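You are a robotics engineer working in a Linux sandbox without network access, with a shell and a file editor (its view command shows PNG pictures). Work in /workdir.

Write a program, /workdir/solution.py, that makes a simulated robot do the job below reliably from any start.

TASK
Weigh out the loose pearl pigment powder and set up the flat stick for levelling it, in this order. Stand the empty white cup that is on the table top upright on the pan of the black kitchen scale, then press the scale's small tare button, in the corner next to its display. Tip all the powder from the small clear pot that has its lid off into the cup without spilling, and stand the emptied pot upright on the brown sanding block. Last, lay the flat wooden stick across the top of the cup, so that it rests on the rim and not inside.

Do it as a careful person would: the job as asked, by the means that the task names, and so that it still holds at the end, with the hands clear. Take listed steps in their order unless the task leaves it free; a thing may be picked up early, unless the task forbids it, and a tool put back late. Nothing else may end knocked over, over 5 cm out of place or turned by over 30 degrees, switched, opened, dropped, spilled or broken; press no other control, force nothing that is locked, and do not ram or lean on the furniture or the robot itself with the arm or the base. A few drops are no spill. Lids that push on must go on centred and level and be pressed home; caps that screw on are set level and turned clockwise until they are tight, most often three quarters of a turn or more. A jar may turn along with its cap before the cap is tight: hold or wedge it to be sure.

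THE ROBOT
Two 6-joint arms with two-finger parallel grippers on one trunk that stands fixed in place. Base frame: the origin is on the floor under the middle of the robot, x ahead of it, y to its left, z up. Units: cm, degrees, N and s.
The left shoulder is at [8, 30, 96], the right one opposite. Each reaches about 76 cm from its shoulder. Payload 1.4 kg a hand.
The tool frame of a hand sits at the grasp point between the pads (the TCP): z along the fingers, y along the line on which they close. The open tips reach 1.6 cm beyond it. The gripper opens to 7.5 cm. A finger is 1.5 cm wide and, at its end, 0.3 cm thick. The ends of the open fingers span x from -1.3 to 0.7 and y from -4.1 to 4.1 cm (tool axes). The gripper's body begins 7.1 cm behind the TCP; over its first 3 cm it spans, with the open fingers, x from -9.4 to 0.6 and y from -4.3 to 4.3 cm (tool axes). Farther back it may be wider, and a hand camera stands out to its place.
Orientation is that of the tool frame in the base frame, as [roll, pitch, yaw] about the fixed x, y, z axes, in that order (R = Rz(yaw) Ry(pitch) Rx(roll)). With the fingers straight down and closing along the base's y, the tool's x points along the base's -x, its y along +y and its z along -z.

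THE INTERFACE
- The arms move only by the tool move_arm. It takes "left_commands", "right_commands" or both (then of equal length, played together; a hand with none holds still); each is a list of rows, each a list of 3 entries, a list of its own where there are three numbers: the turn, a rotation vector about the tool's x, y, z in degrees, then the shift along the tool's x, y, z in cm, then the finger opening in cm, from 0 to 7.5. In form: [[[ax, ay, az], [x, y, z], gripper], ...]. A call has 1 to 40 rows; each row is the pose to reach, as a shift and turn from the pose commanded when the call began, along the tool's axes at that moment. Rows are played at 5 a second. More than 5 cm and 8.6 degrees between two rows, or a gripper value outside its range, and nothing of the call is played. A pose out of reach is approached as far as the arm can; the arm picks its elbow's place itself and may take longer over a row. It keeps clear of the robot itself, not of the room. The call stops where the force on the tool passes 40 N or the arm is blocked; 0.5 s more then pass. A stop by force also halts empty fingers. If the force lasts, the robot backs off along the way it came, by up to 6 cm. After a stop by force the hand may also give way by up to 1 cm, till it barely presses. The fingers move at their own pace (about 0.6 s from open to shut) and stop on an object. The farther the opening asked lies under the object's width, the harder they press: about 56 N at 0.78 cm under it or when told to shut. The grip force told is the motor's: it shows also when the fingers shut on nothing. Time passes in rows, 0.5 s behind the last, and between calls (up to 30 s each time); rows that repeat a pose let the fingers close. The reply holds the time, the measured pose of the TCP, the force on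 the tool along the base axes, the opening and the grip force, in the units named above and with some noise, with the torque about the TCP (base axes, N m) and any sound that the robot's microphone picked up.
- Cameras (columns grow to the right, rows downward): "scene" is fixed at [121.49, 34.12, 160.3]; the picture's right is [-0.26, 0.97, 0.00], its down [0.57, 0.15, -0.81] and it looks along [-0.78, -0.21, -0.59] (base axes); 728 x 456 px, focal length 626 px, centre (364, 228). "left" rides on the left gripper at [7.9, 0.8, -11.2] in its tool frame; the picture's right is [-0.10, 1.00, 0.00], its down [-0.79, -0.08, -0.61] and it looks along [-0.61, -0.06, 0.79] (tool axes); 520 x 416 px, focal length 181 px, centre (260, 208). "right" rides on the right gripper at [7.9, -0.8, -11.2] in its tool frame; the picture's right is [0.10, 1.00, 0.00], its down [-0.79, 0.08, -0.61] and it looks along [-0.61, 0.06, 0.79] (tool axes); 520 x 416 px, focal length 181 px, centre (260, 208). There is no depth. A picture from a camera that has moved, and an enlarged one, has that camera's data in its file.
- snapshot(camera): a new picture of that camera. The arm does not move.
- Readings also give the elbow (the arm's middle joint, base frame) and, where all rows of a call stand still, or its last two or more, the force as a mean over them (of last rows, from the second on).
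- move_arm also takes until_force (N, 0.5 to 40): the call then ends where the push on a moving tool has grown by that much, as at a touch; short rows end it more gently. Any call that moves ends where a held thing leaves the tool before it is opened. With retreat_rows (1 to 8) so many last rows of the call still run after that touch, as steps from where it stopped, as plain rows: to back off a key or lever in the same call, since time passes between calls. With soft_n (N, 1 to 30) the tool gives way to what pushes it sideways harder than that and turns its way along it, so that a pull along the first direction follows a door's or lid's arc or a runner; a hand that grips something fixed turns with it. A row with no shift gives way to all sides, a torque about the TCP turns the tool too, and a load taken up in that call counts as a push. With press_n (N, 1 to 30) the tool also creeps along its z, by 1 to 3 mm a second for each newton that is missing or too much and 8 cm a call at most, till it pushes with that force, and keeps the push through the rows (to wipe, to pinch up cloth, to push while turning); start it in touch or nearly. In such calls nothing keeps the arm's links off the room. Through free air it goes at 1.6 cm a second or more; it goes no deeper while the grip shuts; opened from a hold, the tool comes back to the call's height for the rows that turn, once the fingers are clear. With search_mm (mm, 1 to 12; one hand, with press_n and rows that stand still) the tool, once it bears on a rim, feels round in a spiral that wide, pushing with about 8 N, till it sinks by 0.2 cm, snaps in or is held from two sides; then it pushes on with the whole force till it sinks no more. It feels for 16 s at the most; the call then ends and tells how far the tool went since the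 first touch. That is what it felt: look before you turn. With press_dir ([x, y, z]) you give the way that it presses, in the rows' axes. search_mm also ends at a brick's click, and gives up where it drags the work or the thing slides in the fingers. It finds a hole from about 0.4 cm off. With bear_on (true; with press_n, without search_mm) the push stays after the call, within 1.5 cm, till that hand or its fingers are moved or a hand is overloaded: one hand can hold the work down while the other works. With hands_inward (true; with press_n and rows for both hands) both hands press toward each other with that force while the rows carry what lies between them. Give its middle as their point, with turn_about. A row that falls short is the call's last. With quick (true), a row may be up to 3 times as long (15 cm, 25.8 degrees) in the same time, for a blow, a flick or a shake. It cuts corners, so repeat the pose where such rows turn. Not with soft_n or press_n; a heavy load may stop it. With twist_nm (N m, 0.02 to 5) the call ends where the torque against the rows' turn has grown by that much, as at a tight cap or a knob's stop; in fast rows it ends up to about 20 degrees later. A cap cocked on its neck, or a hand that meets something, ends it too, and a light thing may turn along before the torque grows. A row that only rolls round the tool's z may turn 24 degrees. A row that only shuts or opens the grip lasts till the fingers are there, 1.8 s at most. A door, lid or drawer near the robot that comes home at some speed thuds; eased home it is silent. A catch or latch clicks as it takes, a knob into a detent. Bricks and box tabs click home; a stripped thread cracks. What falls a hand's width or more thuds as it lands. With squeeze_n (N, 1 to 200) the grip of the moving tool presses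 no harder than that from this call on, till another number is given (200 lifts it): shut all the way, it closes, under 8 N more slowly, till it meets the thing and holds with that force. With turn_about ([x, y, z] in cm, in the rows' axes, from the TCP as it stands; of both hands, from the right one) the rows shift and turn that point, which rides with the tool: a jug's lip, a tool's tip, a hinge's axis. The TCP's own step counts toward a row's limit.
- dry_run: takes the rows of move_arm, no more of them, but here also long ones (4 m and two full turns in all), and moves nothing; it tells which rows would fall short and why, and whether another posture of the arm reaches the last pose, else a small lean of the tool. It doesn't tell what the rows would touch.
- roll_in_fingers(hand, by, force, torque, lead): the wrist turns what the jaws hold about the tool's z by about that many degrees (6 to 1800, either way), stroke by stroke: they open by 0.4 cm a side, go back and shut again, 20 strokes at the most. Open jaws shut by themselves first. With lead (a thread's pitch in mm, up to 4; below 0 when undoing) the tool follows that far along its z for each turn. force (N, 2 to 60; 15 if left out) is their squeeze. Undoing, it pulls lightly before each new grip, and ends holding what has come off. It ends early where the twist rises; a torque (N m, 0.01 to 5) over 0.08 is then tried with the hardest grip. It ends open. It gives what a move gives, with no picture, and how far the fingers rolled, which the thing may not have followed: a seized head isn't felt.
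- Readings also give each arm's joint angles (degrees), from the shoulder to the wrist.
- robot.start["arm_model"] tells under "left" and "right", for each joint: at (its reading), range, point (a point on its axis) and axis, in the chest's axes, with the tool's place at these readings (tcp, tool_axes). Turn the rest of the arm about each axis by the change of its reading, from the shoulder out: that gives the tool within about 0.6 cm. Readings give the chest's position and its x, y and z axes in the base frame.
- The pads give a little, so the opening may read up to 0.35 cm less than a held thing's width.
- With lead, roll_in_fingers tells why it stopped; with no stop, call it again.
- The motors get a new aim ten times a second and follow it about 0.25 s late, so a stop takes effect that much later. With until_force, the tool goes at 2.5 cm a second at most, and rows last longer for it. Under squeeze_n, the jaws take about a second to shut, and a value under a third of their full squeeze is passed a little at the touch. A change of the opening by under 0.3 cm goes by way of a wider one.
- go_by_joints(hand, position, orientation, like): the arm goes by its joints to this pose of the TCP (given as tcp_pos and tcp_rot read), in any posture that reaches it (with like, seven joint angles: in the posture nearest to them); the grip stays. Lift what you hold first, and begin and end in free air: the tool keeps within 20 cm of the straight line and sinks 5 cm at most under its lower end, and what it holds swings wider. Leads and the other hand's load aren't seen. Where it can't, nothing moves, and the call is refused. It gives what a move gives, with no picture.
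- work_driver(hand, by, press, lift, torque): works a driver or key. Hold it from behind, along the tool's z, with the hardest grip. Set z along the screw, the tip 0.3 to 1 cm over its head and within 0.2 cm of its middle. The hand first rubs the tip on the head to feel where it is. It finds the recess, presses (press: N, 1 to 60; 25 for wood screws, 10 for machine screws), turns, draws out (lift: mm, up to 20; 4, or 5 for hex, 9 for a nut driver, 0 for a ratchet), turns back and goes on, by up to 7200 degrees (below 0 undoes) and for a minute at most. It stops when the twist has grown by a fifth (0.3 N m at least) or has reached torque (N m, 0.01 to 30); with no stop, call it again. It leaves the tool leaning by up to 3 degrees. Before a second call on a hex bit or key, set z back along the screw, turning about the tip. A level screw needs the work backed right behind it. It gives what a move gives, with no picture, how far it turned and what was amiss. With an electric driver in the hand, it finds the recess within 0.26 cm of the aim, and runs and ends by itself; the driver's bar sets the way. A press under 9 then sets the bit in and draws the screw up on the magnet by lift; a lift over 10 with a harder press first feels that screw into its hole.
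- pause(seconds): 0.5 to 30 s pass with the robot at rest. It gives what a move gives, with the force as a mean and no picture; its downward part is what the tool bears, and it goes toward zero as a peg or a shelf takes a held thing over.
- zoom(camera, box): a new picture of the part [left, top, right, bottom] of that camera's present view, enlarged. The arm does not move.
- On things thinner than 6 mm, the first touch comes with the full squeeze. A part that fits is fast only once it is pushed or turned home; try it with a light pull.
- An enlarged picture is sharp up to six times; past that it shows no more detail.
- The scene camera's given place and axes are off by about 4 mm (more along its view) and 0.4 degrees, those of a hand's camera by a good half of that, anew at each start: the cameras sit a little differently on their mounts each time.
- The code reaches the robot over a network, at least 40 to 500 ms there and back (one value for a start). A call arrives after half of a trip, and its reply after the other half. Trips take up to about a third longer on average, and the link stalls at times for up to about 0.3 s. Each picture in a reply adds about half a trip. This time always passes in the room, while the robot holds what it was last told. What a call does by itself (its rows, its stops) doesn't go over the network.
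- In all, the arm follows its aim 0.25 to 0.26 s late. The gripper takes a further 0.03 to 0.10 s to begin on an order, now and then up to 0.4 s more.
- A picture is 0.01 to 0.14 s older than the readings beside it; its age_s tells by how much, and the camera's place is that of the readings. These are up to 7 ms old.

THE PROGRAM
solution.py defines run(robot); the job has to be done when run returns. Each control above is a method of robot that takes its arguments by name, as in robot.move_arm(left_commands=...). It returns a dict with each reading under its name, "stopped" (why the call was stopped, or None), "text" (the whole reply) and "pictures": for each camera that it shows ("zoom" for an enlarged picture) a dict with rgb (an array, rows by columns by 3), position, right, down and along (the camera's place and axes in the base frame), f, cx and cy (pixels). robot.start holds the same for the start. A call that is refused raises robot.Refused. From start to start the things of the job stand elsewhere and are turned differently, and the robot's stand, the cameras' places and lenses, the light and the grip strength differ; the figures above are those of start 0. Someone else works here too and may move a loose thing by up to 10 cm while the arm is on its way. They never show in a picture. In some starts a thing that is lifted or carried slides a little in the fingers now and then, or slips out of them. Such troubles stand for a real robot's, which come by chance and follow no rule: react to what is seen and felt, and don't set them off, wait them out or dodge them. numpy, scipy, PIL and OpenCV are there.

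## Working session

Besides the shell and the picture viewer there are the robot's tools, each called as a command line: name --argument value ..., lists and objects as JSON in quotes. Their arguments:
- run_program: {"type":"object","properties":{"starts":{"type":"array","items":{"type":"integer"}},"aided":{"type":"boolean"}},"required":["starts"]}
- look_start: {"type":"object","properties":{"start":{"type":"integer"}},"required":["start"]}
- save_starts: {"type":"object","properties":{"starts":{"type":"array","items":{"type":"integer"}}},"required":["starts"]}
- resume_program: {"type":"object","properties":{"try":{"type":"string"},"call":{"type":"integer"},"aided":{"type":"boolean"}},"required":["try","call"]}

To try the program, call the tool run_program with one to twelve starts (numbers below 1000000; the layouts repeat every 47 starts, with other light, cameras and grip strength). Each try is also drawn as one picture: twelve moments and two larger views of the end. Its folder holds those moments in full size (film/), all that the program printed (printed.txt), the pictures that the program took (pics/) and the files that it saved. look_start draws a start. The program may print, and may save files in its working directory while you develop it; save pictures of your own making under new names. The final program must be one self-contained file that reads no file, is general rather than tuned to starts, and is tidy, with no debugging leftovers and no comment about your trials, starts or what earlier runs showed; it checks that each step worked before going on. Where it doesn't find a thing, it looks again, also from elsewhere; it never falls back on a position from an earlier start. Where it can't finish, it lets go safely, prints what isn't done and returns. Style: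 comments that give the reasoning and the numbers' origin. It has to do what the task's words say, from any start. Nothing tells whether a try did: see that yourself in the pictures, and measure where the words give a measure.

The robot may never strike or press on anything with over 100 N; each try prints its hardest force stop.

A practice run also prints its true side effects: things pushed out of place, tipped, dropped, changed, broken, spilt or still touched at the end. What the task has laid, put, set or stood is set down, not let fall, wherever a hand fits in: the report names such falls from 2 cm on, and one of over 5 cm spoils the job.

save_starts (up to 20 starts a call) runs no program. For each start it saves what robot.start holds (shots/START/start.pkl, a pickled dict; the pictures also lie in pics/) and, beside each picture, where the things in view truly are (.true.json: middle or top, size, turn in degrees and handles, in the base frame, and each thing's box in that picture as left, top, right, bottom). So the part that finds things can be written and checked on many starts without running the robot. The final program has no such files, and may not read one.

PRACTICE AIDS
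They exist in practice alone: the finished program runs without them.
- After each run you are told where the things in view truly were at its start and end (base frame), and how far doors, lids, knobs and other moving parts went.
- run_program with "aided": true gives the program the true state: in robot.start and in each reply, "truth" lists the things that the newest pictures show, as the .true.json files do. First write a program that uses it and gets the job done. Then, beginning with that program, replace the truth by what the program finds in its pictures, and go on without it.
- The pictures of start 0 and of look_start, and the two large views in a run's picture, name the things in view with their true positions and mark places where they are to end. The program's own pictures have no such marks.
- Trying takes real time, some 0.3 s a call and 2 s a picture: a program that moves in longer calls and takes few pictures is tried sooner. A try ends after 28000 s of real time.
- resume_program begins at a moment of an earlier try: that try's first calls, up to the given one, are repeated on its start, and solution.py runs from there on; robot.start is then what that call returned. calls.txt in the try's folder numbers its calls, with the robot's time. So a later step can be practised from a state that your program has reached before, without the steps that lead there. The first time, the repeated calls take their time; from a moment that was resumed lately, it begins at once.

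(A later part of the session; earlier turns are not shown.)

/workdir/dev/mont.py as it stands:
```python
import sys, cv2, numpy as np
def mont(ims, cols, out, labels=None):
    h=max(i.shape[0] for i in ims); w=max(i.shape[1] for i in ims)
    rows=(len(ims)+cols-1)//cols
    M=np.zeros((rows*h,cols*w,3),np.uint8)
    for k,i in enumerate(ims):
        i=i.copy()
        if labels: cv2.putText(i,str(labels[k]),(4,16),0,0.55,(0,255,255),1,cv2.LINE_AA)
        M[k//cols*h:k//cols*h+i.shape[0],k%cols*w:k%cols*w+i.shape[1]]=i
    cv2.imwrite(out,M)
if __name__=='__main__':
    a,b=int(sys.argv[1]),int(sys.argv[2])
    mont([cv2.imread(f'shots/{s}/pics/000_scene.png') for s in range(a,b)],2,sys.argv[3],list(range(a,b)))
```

run_program --starts '[150,151,152,153,154,155,156,157]'

```text
start 150: the program ran to its end; ended at 433 s after 166 calls; force stops 0; side effects: none; picture: runs/035_start150/film.png
truly, at the start (base frame, cm): mixing cup middle [68.4, 7.3, 94.7], turned -54.0 degrees; kitchen scale pan top [47.8, -5.3, 91.8], turned -90.0 degrees; kitchen scale tare button middle [37.4, -10.8, 91.9], slid to -0.0 (shut 0.0, open 0.2); pearl pigment pot middle [49.3, -23.2, 104.0], turned -154.0 degrees; sanding block middle [37.3, -45.3, 91.5], turned 111.0 degrees; stir stick middle [43.0, 19.7, 101.9], turned -105.0 degrees; gloss paint tin middle [43.0, 19.7, 95.9], turned -90.0 degrees; lid middle [37.0, -22.3, 90.5], turned -90.0 degrees; gloss paint tin middle [50.0, -22.3, 95.9], turned -90.0 degrees; mixing drawer middle [51.5, -56.8, 76.5], slid to 0.0 (shut 0.0, open 38.0); kitchen scale middle [46.0, -5.3, 90.9], turned -90.0 degrees; clamp drawer middle [51.5, 55.2, 76.5], slid to 0.0 (shut 0.0, open 38.0)
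truly, at the end (base frame, cm): mixing cup middle [47.6, -5.0, 96.5], turned -57.0 degrees; kitchen scale pan top [47.8, -5.3, 91.8], turned -90.0 degrees; kitchen scale tare button middle [37.4, -10.8, 91.9], slid to -0.0 (shut 0.0, open 0.2); pearl pigment pot middle [37.5, -45.6, 95.2], turned -123.0 degrees; sanding block middle [37.3, -45.3, 91.5], turned 111.0 degrees; stir stick middle [47.6, -5.5, 101.4], turned -105.0 degrees; lid middle [37.0, -22.3, 90.5], turned -90.0 degrees
truly, parts that move: kitchen scale tare button slides from 0 (shut) to 2 (open) mm: -0 at the start, -0 to 2 on the way, -0 at the end; mixing drawer slides from 0 (shut) to 380 (open) mm: 0 at the start, 0 to 0 on the way, 0 at the end; clamp drawer slides from 0 (shut) to 380 (open) mm: 0 at the start, 0 to 0 on the way, 0 at the end; glove drawer slides from 0 (shut) to 380 (open) mm: 0 at the start, 0 to 0 on the way, 0 at the end; heat gun fan turns from 0 (shut) to 360 (open) degrees: 0 at the start, 0 to 0 on the way, 0 at the end
Done: the powder is in the tared cup, the pot is on the block and the stick lies across the rim.

start 151: the program ran to its end; ended at 524 s after 206 calls; force stops 0; side effects: none; picture: runs/035_start151/film.png
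truly, at the start (base frame, cm): mixing cup middle [70.7, 18.0, 94.7], turned -97.0 degrees; kitchen scale pan top [57.8, 0.5, 91.8], turned -90.0 degrees; kitchen scale tare button middle [47.4, -5.0, 91.9], slid to -0.0 (shut 0.0, open 0.2); pearl pigment pot middle [59.6, -17.5, 104.0], turned 178.0 degrees; sanding block middle [51.4, -27.2, 91.5], turned -2.0 degrees; stir stick middle [53.0, 25.5, 101.9], turned -105.0 degrees; lid middle [47.0, -16.5, 90.5], turned -90.0 degrees; gloss paint tin middle [53.0, 25.5, 95.9], turned -90.0 degrees; gloss paint tin middle [60.0, -16.5, 95.9], turned -90.0 degrees; mixing drawer middle [61.5, -46.8, 76.5], slid to 0.0 (shut 0.0, open 38.0); kitchen scale middle [56.0, 0.5, 90.9], turned -90.0 degrees; glove drawer middle [61.4, 4.5, 76.5], slid to 0.0 (shut 0.0, open 38.0)
truly, at the end (base frame, cm): mixing cup middle [57.8, 0.7, 96.5], turned -107.0 degrees; kitchen scale pan top [57.8, 0.5, 91.8], turned -90.0 degrees; kitchen scale tare button middle [47.4, -5.0, 91.9], slid to -0.0 (shut 0.0, open 0.2); pearl pigment pot middle [51.6, -27.0, 95.2], turned 175.0 degrees; sanding block middle [51.4, -27.2, 91.5], turned -2.0 degrees; stir stick middle [57.2, 0.7, 101.4], turned -105.0 degrees
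truly, parts that move: kitchen scale tare button slides from 0 (shut) to 2 (open) mm: -0 at the start, -0 to 2 on the way, -0 at the end; mixing drawer slides from 0 (shut) to 380 (open) mm: 0 at the start, 0 to 0 on the way, 0 at the end; glove drawer slides from 0 (shut) to 380 (open) mm: 0 at the start, 0 to 0 on the way, 0 at the end
Done: the powder is in the tared cup, the pot is on the block and the stick lies across the rim.

start 152: the program ran to its end; ended at 371 s after 165 calls; force stops 0; side effects: none; picture: runs/035_start152/film.png
truly, at the start (base frame, cm): mixing cup middle [61.0, 39.1, 94.7], turned -90.0 degrees; kitchen scale pan top [52.8, 23.1, 91.8], turned -90.0 degrees; kitchen scale tare button middle [42.4, 17.6, 91.9], slid to -0.0 (shut 0.0, open 0.2); pearl pigment pot middle [54.3, 4.7, 104.0], turned 92.0 degrees; sanding block middle [43.6, -8.6, 91.5], turned -105.0 degrees; stir stick middle [48.0, 48.1, 101.9], turned -105.0 degrees; kitchen scale middle [51.0, 23.1, 90.9], turned -90.0 degrees; gloss paint tin middle [48.0, 48.1, 95.9], turned -90.0 degrees; lid middle [42.0, 6.1, 90.5], turned -90.0 degrees; gloss paint tin middle [55.0, 6.1, 95.9], turned -90.0 degrees; mixing drawer middle [56.5, -51.8, 76.5], slid to 0.0 (shut 0.0, open 38.0); glove drawer middle [56.4, -0.5, 76.5], slid to 0.0 (shut 0.0, open 38.0); clamp drawer middle [56.5, 60.2, 76.5], slid to 0.0 (shut 0.0, open 38.0)
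truly, at the end (base frame, cm): mixing cup middle [52.6, 22.9, 96.5], turned -83.0 degrees; kitchen scale pan top [52.8, 23.1, 91.8], turned -90.0 degrees; kitchen scale tare button middle [42.4, 17.6, 91.9], slid to -0.0 (shut 0.0, open 0.2); pearl pigment pot middle [43.6, -9.0, 95.2], turned 63.0 degrees; sanding block middle [43.6, -8.6, 91.5], turned -105.0 degrees; stir stick middle [52.7, 23.0, 101.4], turned -105.0 degrees; gloss paint tin middle [48.0, 48.1, 95.9], turned -90.0 degrees
truly, parts that move: kitchen scale tare button slides from 0 (shut) to 2 (open) mm: -0 at the start, -0 to 2 on the way, -0 at the end; mixing drawer slides from 0 (shut) to 380 (open) mm: 0 at the start, 0 to 0 on the way, 0 at the end; glove drawer slides from 0 (shut) to 380 (open) mm: 0 at the start, 0 to 0 on the way, 0 at the end; clamp drawer slides from 0 (shut) to 380 (open) mm: 0 at the start, 0 to 0 on the way, 0 at the end
Done: the powder is in the tared cup, the pot is on the block and the stick lies across the rim.

start 153: the program ran to its end; ended at 385 s after 166 calls; force stops 0; side effects: none; picture: runs/035_start153/film.png
truly, at the start (base frame, cm): mixing cup middle [61.0, 34.0, 94.7], turned -90.0 degrees; kitchen scale pan top [52.8, 18.0, 91.8], turned -90.0 degrees; kitchen scale tare button middle [42.4, 12.5, 91.9], slid to -0.0 (shut 0.0, open 0.2); pearl pigment pot middle [54.0, 2.1, 104.0], turned 55.0 degrees; sanding block middle [52.5, -15.0, 91.5], turned 118.0 degrees; stir stick middle [48.0, 43.0, 101.9], turned -105.0 degrees; gloss paint tin middle [48.0, 43.0, 95.9], turned -90.0 degrees; kitchen scale middle [51.0, 18.0, 90.9], turned -90.0 degrees; lid middle [42.0, 1.0, 90.5], turned -90.0 degrees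; glove drawer middle [56.4, -5.5, 76.5], slid to 0.0 (shut 0.0, open 38.0); clamp drawer middle [56.5, 55.2, 76.5], slid to 0.0 (shut 0.0, open 38.0); gloss paint tin middle [55.0, 1.0, 95.9], turned -90.0 degrees; mixing drawer middle [56.5, -56.8, 76.5], slid to 0.0 (shut 0.0, open 38.0)
truly, at the end (base frame, cm): mixing cup middle [53.1, 17.8, 96.5], turned -84.0 degrees; kitchen scale pan top [52.8, 18.0, 91.8], turned -90.0 degrees; kitchen scale tare button middle [42.4, 12.5, 91.9], slid to -0.0 (shut 0.0, open 0.2); pearl pigment pot middle [52.5, -15.1, 95.2], turned 79.0 degrees; sanding block middle [52.5, -15.0, 91.5], turned 118.0 degrees; stir stick middle [53.2, 17.6, 101.4], turned -105.0 degrees; gloss paint tin middle [48.0, 43.0, 95.9], turned -90.0 degrees
truly, parts that move: kitchen scale tare button slides from 0 (shut) to 2 (open) mm: -0 at the start, -0 to 1.7 on the way, -0 at the end; glove drawer slides from 0 (shut) to 380 (open) mm: 0 at the start, 0 to 0 on the way, 0 at the end; clamp drawer slides from 0 (shut) to 380 (open) mm: 0 at the start, 0 to 0 on the way, 0 at the end; mixing drawer slides from 0 (shut) to 380 (open) mm: 0 at the start, 0 to 0 on the way, 0 at the end
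Done: the powder is in the tared cup, the pot is on the block and the stick lies across the rim.

start 154: the program ran to its end; ended at 421 s after 165 calls; force stops 0; side effects: none; picture: runs/035_start154/film.png
truly, at the start (base frame, cm): mixing cup middle [71.9, 28.5, 94.7], turned -169.0 degrees; kitchen scale pan top [52.8, 14.5, 91.8], turned -90.0 degrees; kitchen scale tare button middle [42.4, 9.0, 91.9], slid to -0.0 (shut 0.0, open 0.2); pearl pigment pot middle [53.9, -2.7, 104.0], turned -154.0 degrees; sanding block middle [41.0, -21.4, 91.5], turned -11.0 degrees; stir stick middle [48.0, 39.5, 101.9], turned -105.0 degrees; kitchen scale middle [51.0, 14.5, 90.9], turned -90.0 degrees; gloss paint tin middle [48.0, 39.5, 95.9], turned -90.0 degrees; lid middle [42.0, -2.5, 90.5], turned -90.0 degrees; mixing drawer middle [56.5, -51.8, 76.5], slid to 0.0 (shut 0.0, open 38.0); gloss paint tin middle [55.0, -2.5, 95.9], turned -90.0 degrees; glove drawer middle [56.4, -0.5, 76.5], slid to 0.0 (shut 0.0, open 38.0)
truly, at the end (base frame, cm): mixing cup middle [52.9, 14.5, 96.5], turned -172.0 degrees; kitchen scale pan top [52.8, 14.5, 91.8], turned -90.0 degrees; kitchen scale tare button middle [42.4, 9.0, 91.9], slid to -0.0 (shut 0.0, open 0.2); pearl pigment pot middle [41.0, -21.2, 95.2], turned -153.0 degrees; sanding block middle [41.0, -21.4, 91.5], turned -11.0 degrees; stir stick middle [53.2, 14.3, 101.4], turned -105.0 degrees; gloss paint tin middle [48.0, 39.5, 95.9], turned -90.0 degrees
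truly, parts that move: kitchen scale tare button slides from 0 (shut) to 2 (open) mm: -0 at the start, -0 to 1 on the way, -0 at the end; mixing drawer slides from 0 (shut) to 380 (open) mm: 0 at the start, 0 to 0 on the way, 0 at the end; glove drawer slides from 0 (shut) to 380 (open) mm: 0 at the start, 0 to 0 on the way, 0 at the end; clamp drawer slides from 0 (shut) to 380 (open) mm: 0 at the start, 0 to 0 on the way, 0 at the end
Done: the powder is in the tared cup, the pot is on the block and the stick lies across the rim.

start 155: the program ran to its end; ended at 396 s after 167 calls; force stops 0; side effects: none; picture: runs/035_start155/film.png
truly, at the start (base frame, cm): mixing cup middle [68.0, 18.0, 94.7], turned 170.0 degrees; kitchen scale pan top [52.8, 1.1, 91.8], turned -90.0 degrees; kitchen scale tare button middle [42.4, -4.4, 91.9], slid to -0.0 (shut 0.0, open 0.2); pearl pigment pot middle [56.1, -14.5, 104.0], turned 88.0 degrees; sanding block middle [40.7, -25.5, 91.5], turned 14.0 degrees; stir stick middle [48.0, 26.1, 101.9], turned -105.0 degrees; gloss paint tin middle [48.0, 26.1, 95.9], turned -90.0 degrees; lid middle [42.0, -15.9, 90.5], turned -90.0 degrees; clamp drawer middle [56.5, 50.2, 76.5], slid to 0.0 (shut 0.0, open 38.0); gloss paint tin middle [55.0, -15.9, 95.9], turned -90.0 degrees; mixing drawer middle [56.5, -61.8, 76.5], slid to 0.0 (shut 0.0, open 38.0); glove drawer middle [56.4, -10.5, 76.5], slid to 0.0 (shut 0.0, open 38.0); kitchen scale middle [51.0, 1.1, 90.9], turned -90.0 degrees
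truly, at the end (base frame, cm): mixing cup middle [52.8, 0.9, 96.5], turned 160.0 degrees; kitchen scale pan top [52.8, 1.1, 91.8], turned -90.0 degrees; kitchen scale tare button middle [42.4, -4.4, 91.9], slid to -0.0 (shut 0.0, open 0.2); pearl pigment pot middle [40.8, -25.6, 95.2], turned 82.0 degrees; sanding block middle [40.7, -25.5, 91.5], turned 14.0 degrees; stir stick middle [52.9, 0.5, 101.4], turned -104.0 degrees
truly, parts that move: kitchen scale tare button slides from 0 (shut) to 2 (open) mm: -0 at the start, -0 to 2 on the way, -0 at the end; clamp drawer slides from 0 (shut) to 380 (open) mm: 0 at the start, 0 to 0 on the way, 0 at the end; mixing drawer slides from 0 (shut) to 380 (open) mm: 0 at the start, 0 to 0 on the way, 0 at the end; glove drawer slides from 0 (shut) to 380 (open) mm: 0 at the start, 0 to 0 on the way, 0 at the end; cam clamp lever turns from 0 (shut) to 90 (open) degrees: 0 at the start, 0 to 0 on the way, 0 at the end
Done: the powder is in the tared cup, the pot is on the block and the stick lies across the rim.

start 156: the program ran to its end; ended at 378 s after 160 calls; force stops 0; side effects: none; picture: runs/035_start156/film.png
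truly, at the start (base frame, cm): mixing cup middle [61.0, 35.8, 94.7], turned -90.0 degrees; kitchen scale pan top [52.8, 19.8, 91.8], turned -90.0 degrees; kitchen scale tare button middle [42.4, 14.3, 91.9], slid to -0.0 (shut 0.0, open 0.2); pearl pigment pot middle [55.8, 1.8, 104.0], turned 98.0 degrees; sanding block middle [62.4, -13.1, 91.5], turned 71.0 degrees; stir stick middle [48.0, 44.8, 101.9], turned -105.0 degrees; kitchen scale middle [51.0, 19.8, 90.9], turned -90.0 degrees; gloss paint tin middle [48.0, 44.8, 95.9], turned -90.0 degrees; lid middle [42.0, 2.8, 90.5], turned -90.0 degrees; mixing drawer middle [56.5, -51.8, 76.5], slid to 0.0 (shut 0.0, open 38.0); gloss paint tin middle [55.0, 2.8, 95.9], turned -90.0 degrees; glove drawer middle [56.4, -0.5, 76.5], slid to 0.0 (shut 0.0, open 38.0); clamp drawer middle [56.5, 60.2, 76.5], slid to 0.0 (shut 0.0, open 38.0)
truly, at the end (base frame, cm): mixing cup middle [52.7, 19.8, 96.5], turned -108.0 degrees; kitchen scale pan top [52.8, 19.8, 91.8], turned -90.0 degrees; kitchen scale tare button middle [42.4, 14.3, 91.9], slid to -0.0 (shut 0.0, open 0.2); pearl pigment pot middle [62.5, -13.1, 95.2], turned 127.0 degrees; sanding block middle [62.4, -13.1, 91.5], turned 71.0 degrees; stir stick middle [53.4, 19.6, 101.4], turned -105.0 degrees; gloss paint tin middle [48.0, 44.8, 95.9], turned -90.0 degrees
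truly, parts that move: kitchen scale tare button slides from 0 (shut) to 2 (open) mm: -0 at the start, -0 to 2 on the way, -0 at the end; mixing drawer slides from 0 (shut) to 380 (open) mm: 0 at the start, 0 to 0 on the way, 0 at the end; glove drawer slides from 0 (shut) to 380 (open) mm: 0 at the start, 0 to 0 on the way, 0 at the end; clamp drawer slides from 0 (shut) to 380 (open) mm: 0 at the start, 0 to 0 on the way, 0 at the end
Done: the powder is in the tared cup, the pot is on the block and the stick lies across the rim.

start 157: the program ran to its end; ended at 485 s after 184 calls; force stops 0; side effects: none; picture: runs/035_start157/film.png
truly, at the start (base frame, cm): mixing cup middle [64.4, 2.4, 94.7], turned 171.0 degrees; kitchen scale pan top [47.8, -4.2, 91.8], turned -90.0 degrees; kitchen scale tare button middle [37.4, -9.7, 91.9], slid to -0.0 (shut 0.0, open 0.2); pearl pigment pot middle [51.1, -22.0, 104.0], turned -132.0 degrees; sanding block middle [55.7, -34.1, 91.5], turned -47.0 degrees; stir stick middle [43.0, 20.8, 101.9], turned -105.0 degrees; gloss paint tin middle [43.0, 20.8, 95.9], turned -90.0 degrees; lid middle [37.0, -21.2, 90.5], turned -90.0 degrees; gloss paint tin middle [50.0, -21.2, 95.9], turned -90.0 degrees; kitchen scale middle [46.0, -4.2, 90.9], turned -90.0 degrees; mixing drawer middle [51.5, -56.8, 76.5], slid to 0.0 (shut 0.0, open 38.0); clamp drawer middle [51.5, 55.2, 76.5], slid to 0.0 (shut 0.0, open 38.0)
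truly, at the end (base frame, cm): mixing cup middle [48.0, -4.3, 96.5], turned 170.0 degrees; kitchen scale pan top [47.8, -4.2, 91.8], turned -90.0 degrees; kitchen scale tare button middle [37.4, -9.7, 91.9], slid to -0.0 (shut 0.0, open 0.2); pearl pigment pot middle [55.7, -34.2, 95.2], turned -116.0 degrees; sanding block middle [55.7, -33.8, 91.5], turned -48.0 degrees; stir stick middle [48.3, -4.8, 101.4], turned -105.0 degrees; gloss paint tin middle [43.0, 20.8, 95.9], turned -90.0 degrees
truly, parts that move: kitchen scale tare button slides from 0 (shut) to 2 (open) mm: -0 at the start, -0 to 1.3 on the way, -0 at the end; mixing drawer slides from 0 (shut) to 380 (open) mm: 0 at the start, 0 to 0 on the way, 0 at the end; clamp drawer slides from 0 (shut) to 380 (open) mm: 0 at the start, 0 to 0 on the way, 0 at the end; glove drawer slides from 0 (shut) to 380 (open) mm: 0 at the start, 0 to 0 on the way, 0 at the end
Done: the powder is in the tared cup, the pot is on the block and the stick lies across the rim.
```

```bash
cd /workdir && cp solution.py dev/solution_clean_v6.py && cat dev/disp.py | head -40; ls runs/035_start151 runs/035_start151/film | head -40; python3 dev/disp.py 035
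```

```text
# montage of the scale's display in the last look at it, and of the end state
exec(open('/workdir/dev/load.py').read())
from PIL import Image
import re
ims=[];lab=[]
for d in sorted(glob.glob(f'/workdir/runs/{sys.argv[1]}_*')):
    s=int(d.split('start')[1]); T=truth(s%47); X=T['scale'][0]+DISPLAY; best=[]
    fs=sorted(f for f in glob.glob(d+'/pics/*.png') if '/000_' not in f)
    for k,f in enumerate(fs):
        j=json.load(open(f[:-4]+'.json'))
        if 'zoom' not in f or k<len(fs)-8: continue
        A=np.array([j[k] for k in('right','down','along')]); P=(X+grid([-3,3],[-5,5],[0])-j['position'])@A.T; px=P[:,:2]/P[:,2:]*j['f']+(j['cx'],j['cy'])
        im=cv2.imread(f)
        if (px>0).all() and (px<im.shape[1::-1]).all(): best.append((j['f'],k,im,px))
    _,_,im,px=max(best,key=lambda b:b[:2])
    H=cv2.getPerspectiveTransform(np.float32(px),np.float32([[200,120],[0,120],[200,0],[0,0]]))
    ims.append(cv2.warpPerspective(im,H,(200,120))); lab.append(str(s))
mont(ims,4,'/workdir/dev/m0.png',lab)
runs/035_start151:
calls.txt
film
film.png
pics
printed.txt
solution.py

runs/035_start151/film:
00_0s.png
01_33s.png
02_57s.png
03_92s.png
04_123s.png
05_159s.png
06_202s.png
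07_245s.png
08_305s.png
09_377s.png
10_444s.png
11_524s.png
```

View /workdir/runs/035_start151/film.png

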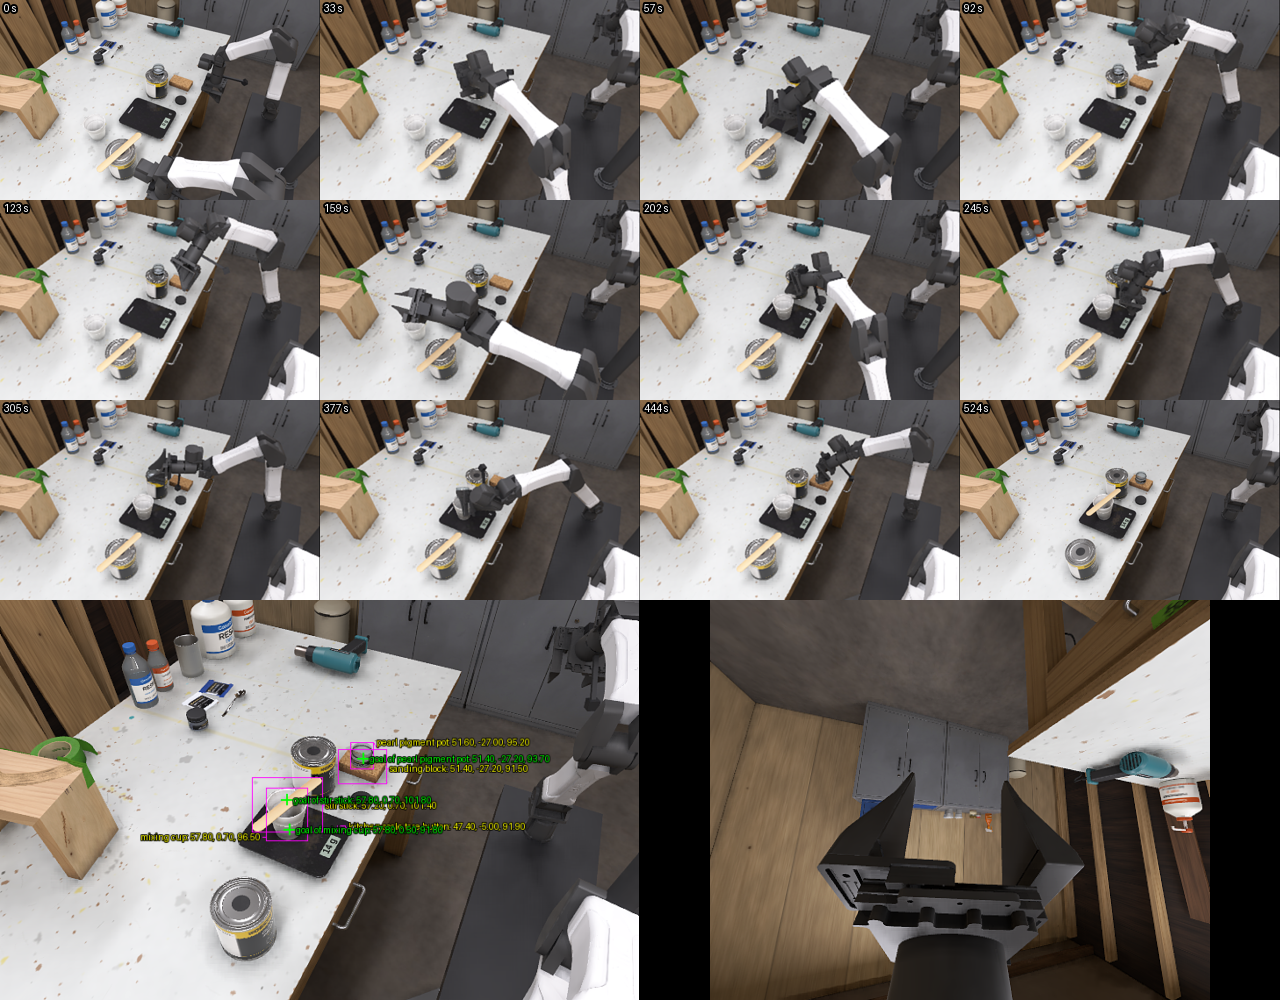

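```bash
cd /workdir && sed -n 85,175p runs/035_start151/calls.txt | cut -c1-170; echo; sed -n 40,140p runs/035_start157/calls.txt | cut -c1-150 | grep -v "zoom\|snapshot" 
```

```text
85 254.0 s move_arm
86 257.3 s move_arm
87 257.6 s snapshot
88 258.2 s zoom
89 261.4 s move_arm
90 263.3 s move_arm
91 263.7 s snapshot
92 264.2 s zoom
93 268.8 s move_arm
94 271.2 s move_arm
95 271.6 s snapshot
96 272.2 s zoom
97 274.0 s move_arm
98 276.3 s move_arm
99 279.1 s move_arm
100 279.5 s snapshot
101 280.1 s zoom
102 284.2 s move_arm
103 284.6 s snapshot
104 285.1 s zoom
105 288.3 s move_arm
106 290.2 s move_arm
107 290.6 s snapshot
108 291.1 s zoom
109 295.7 s move_arm
110 297.6 s move_arm
111 297.9 s snapshot
112 298.5 s zoom
113 302.4 s move_arm
114 304.7 s move_arm
115 307.6 s move_arm
116 316.5 s move_arm
117 316.8 s snapshot
118 317.3 s zoom
119 317.9 s zoom
120 318.4 s zoom
121 319.0 s zoom
122 330.6 s move_arm
123 331.0 s snapshot
124 331.5 s zoom
125 335.0 s move_arm
126 336.8 s move_arm
127 338.0 s move_arm
128 339.0 s move_arm
129 340.1 s move_arm
130 340.4 s snapshot
131 341.0 s zoom
132 343.1 s move_arm
133 346.8 s move_arm
134 348.6 s move_arm
135 349.0 s snapshot
136 349.6 s zoom
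137 354.3 s move_arm
138 354.6 s snapshot
139 355.2 s zoom
140 365.6 s move_arm
141 368.1 s move_arm
142 376.9 s move_arm
143 380.6 s move_arm
144 389.5 s move_arm
145 390.5 s move_arm
146 390.9 s snapshot
147 391.4 s zoom
148 396.4 s move_arm
149 396.8 s snapshot
150 397.3 s zoom
151 399.2 s move_arm
152 400.3 s move_arm
153 401.7 s move_arm
154 403.8 s move_arm
155 406.7 s move_arm
156 407.0 s snapshot
157 407.6 s zoom
158 415.4 s move_arm
159 415.8 s snapshot
160 416.9 s zoom
161 419.6 s move_arm
162 421.3 s move_arm
163 421.6 s snapshot
164 422.2 s zoom
165 426.8 s move_arm
166 428.7 s move_arm
167 429.0 s snapshot
168 429.6 s zoom
169 433.9 s move_arm
170 434.3 s snapshot
171 435.2 s zoom
172 439.7 s move_arm
173 441.4 s move_arm
174 444.2 s move_arm
175 446.9 s move_arm

40 124.3 s move_arm
42 129.9 s move_arm
44 135.4 s move_arm
46 145.3 s move_arm
47 163.9 s move_arm
48 172.9 s move_arm
49 175.6 s move_arm
52 180.6 s move_arm
53 181.9 s move_arm
54 183.1 s move_arm
55 184.2 s move_arm
56 185.4 s move_arm
59 188.5 s move_arm
60 189.7 s move_arm
61 190.8 s move_arm
62 194.3 s move_arm
63 196.3 s move_arm
66 204.3 s move_arm
69 208.8 s move_arm
70 210.5 s move_arm
71 213.0 s move_arm
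72 215.8 s move_arm
75 221.3 s move_arm
76 227.2 s move_arm
79 232.6 s move_arm
80 233.8 s move_arm
81 235.9 s move_arm
82 238.8 s move_arm
83 248.8 s move_arm
84 253.0 s move_arm
85 262.1 s move_arm
86 264.3 s move_arm
89 268.7 s move_arm
90 270.6 s move_arm
91 271.8 s move_arm
94 277.4 s move_arm
95 279.3 s move_arm
98 285.3 s move_arm
101 297.0 s move_arm
102 299.3 s move_arm
103 303.8 s move_arm
104 311.8 s move_arm
107 317.5 s move_arm
110 320.9 s move_arm
111 322.6 s move_arm
112 323.8 s move_arm
113 325.0 s move_arm
114 326.1 s move_arm
115 328.6 s move_arm
116 331.6 s move_arm
119 340.4 s move_arm
122 344.6 s move_arm
123 346.3 s move_arm
126 352.1 s move_arm
127 354.5 s move_arm
130 357.7 s move_arm
131 360.6 s move_arm
132 363.4 s move_arm
135 369.1 s move_arm
138 373.2 s move_arm
139 375.0 s move_arm
```

View /workdir/dev/m0.png

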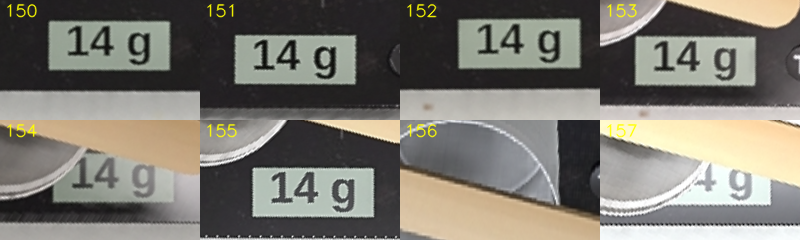

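```bash
cd /workdir && ls runs/035_start151/pics | grep png | tr '\n' ' ' | cut -c1-2500; echo; cat dev/load.py | head -40
```

```text
000_left.png 000_right.png 000_scene.png 004_scene.png 005_zoom.png 006_zoom.png 007_zoom.png 008_zoom.png 011_left.png 013_left.png 016_left.png 018_left.png 021_left.png 024_left.png 027_left.png 030_left.png 032_left.png 038_right.png 040_right.png 044_right.png 046_right.png 049_right.png 052_right.png 055_right.png 057_right.png 060_right.png 068_left.png 070_zoom.png 075_left.png 076_zoom.png 081_left.png 082_zoom.png 085_left.png 086_zoom.png 093_left.png 094_zoom.png 101_right.png 102_zoom.png 111_right.png 112_zoom.png 116_right.png 117_zoom.png 120_right.png 121_zoom.png 126_right.png 127_zoom.png 129_right.png 130_zoom.png 134_right.png 135_zoom.png 138_right.png 139_zoom.png 145_scene.png 146_zoom.png 147_zoom.png 148_zoom.png 149_zoom.png 151_right.png 152_zoom.png 159_right.png 160_zoom.png 164_right.png 165_zoom.png 168_right.png 169_zoom.png 177_right.png 178_zoom.png 180_right.png 181_zoom.png 188_right.png 189_zoom.png 191_right.png 192_zoom.png 196_right.png 197_zoom.png 200_right.png 201_zoom.png 203_right.png 204_zoom.png 210_right.png 211_zoom.png 216_left.png 217_zoom.png 220_left.png 221_zoom.png 224_left.png 225_zoom.png 227_left.png 228_zoom.png 234_left.png 235_zoom.png 238_zoom.png 239_zoom.png 240_zoom.png 241_zoom.png 243_zoom.png 

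import glob,pickle,json,sys,time
sys.path.insert(0,'/workdir/dev')
from mont import mont
def note(*a): pass
for f in sorted(glob.glob('/workdir/dev/parts/*.py')):
    if '90_' not in f: exec(compile(open(f).read(),f,'exec'))
np.set_printoptions(linewidth=220, suppress=True, precision=2)
KIND={'mixing cup':'cup','pearl pigment pot':'pot','gloss paint tin':'tin','sanding block':'block','stir stick':'stick','kitchen scale':'scale','lid':'lid'}
def probe(d):
    pics,q=pickle.load(open(d+'/views.pkl','rb')); P=[p for _,p,_ in pics]
    return mosaic([P[0],P[2],P[1],P[3]]),P[4:]
def u8(c): return np.ascontiguousarray(np.uint8((c*220).clip(0,255))[...,::-1])
def truth(s):
    T={}
    for c in ['scene']:
        for t in json.load(open(f'/workdir/shots/{s}/pics/000_{c}.true.json'))['things']:
            k=KIND.get(t['name'])
            if k and k not in('tin','lid'): T[k]=(np.array(t['centre'][:2]+t['foot_top_z'][:1]),0. if k=='scale' else t['yaw'])
    f=T['scale'][0]
    T['tinL']=(f+[-3,25,0],0); T['tinR']=(f+[4,-17,0],0); T['lid']=(f+[-9,-17,0],0)
    return T
def draw(im,v,t,col=(0,0,255)):
    e,pp=looks(t.kind,((v.eye-t.foot)@t.frame[:3,:3])[None]); e=e.reshape(-1,2,3)
    for a,b in v.project(apply(t.frame,e.reshape(-1,3)))[0].reshape(-1,2,2):
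        m=a+(b-a)*.25; n=a+(b-a)*.75
        if abs(m).max()<5000: cv2.line(im,tuple((m*16).astype(int).tolist()),tuple((n*16).astype(int).tolist()),col,1,cv2.LINE_AA,4)
    return im
def world(s):
    T=truth(s); st=pickle.load(open(f'/workdir/shots/{s}/start.pkl','rb'))
    class R: start=st
    return [Arm(R,x) for x in('left','right')],{n:Thing(n[:3] if n.startswith('tin') else n,pose(about(2,y),f)) for n,(f,y) in T.items()}
```

```bash
cd /workdir && cat > dev/pm.py <<'E'
# montage of named pictures of a run: pm.py RUNDIR name name ...
import sys,cv2,glob
sys.path.insert(0,'/workdir/dev')
from mont import mont
d=sys.argv[1]; ims=[];lab=[]
for n in sys.argv[2:]:
    f=glob.glob(f'{d}/pics/{int(n):03d}_*.png')[0]; im=cv2.imread(f); ims.append(cv2.resize(im,(400,320))); lab.append(f.split('/')[-1][:-4])
mont(ims,4,'/workdir/dev/m0.png',lab)
E
python3 dev/pm.py runs/035_start151 101 102 111 112 116 117 120 121 126 127 129 130 134 135 138 139
```

```text
(no output)
```

View /workdir/dev/m0.png

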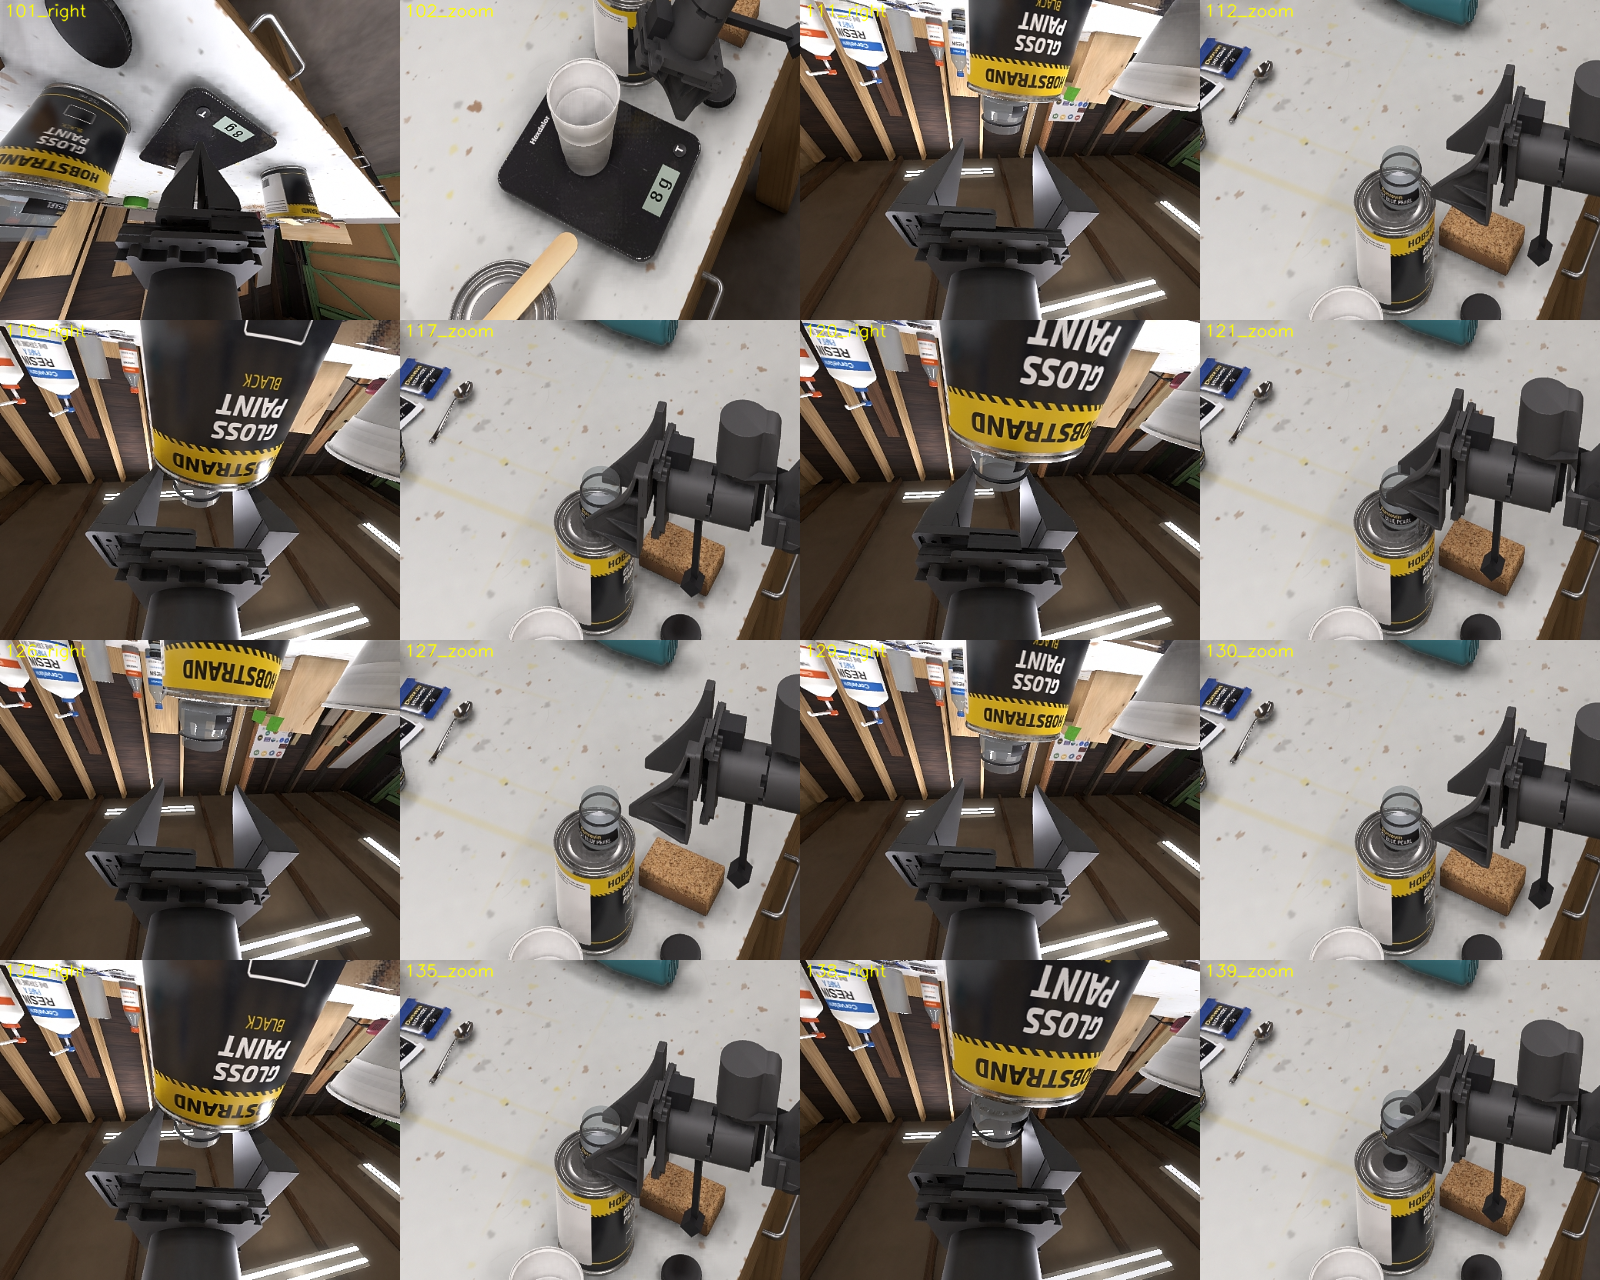

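```bash
cd /workdir && ls runs/035_start157/pics | grep png | tr '\n' ' ' | cut -c400-2500; python3 dev/pm.py runs/035_start151 139 145 151 152 159 160 164 165 168 169 177 178; cp dev/m0.png dev/m1.png
```

```text
ng 087_left.png 088_zoom.png 090_left.png 092_zoom.png 098_left.png 099_zoom.png 103_left.png 104_zoom.png 115_right.png 116_zoom.png 120_right.png 121_zoom.png 125_right.png 126_zoom.png 128_right.png 129_zoom.png 135_right.png 136_zoom.png 139_right.png 140_zoom.png 149_right.png 150_zoom.png 152_right.png 153_zoom.png 156_right.png 157_zoom.png 161_right.png 162_zoom.png 166_right.png 167_zoom.png 169_right.png 170_zoom.png 174_right.png 175_zoom.png 178_right.png 179_zoom.png 181_right.png 182_zoom.png 188_right.png 189_zoom.png 195_left.png 196_zoom.png 199_left.png 200_zoom.png 203_left.png 204_zoom.png 207_left.png 208_zoom.png 213_left.png 214_zoom.png 218_zoom.png 219_zoom.png 220_zoom.png 221_zoom.png 222_zoom.png 
```

View /workdir/dev/m1.png

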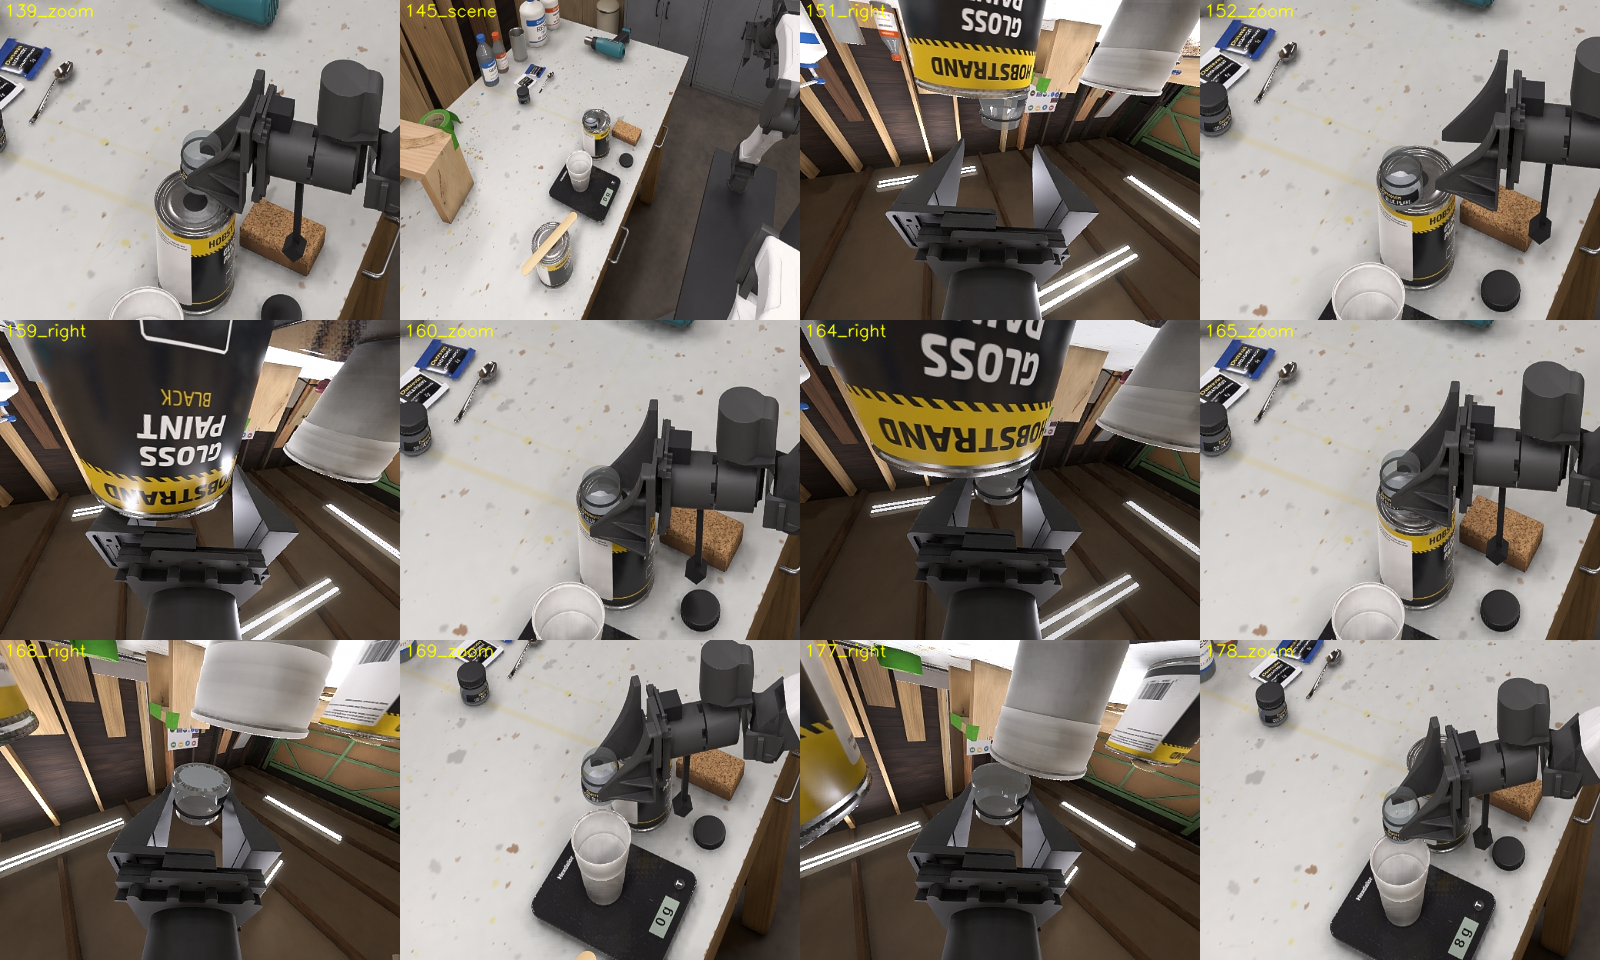

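```bash
cd /workdir && python3 dev/pm.py runs/035_start157 120 121 125 126 128 129 135 136 139 140 149 150 152 153 156 157 161 162 166 167; cp dev/m0.png dev/m1.png
```

```text
(no output)
```

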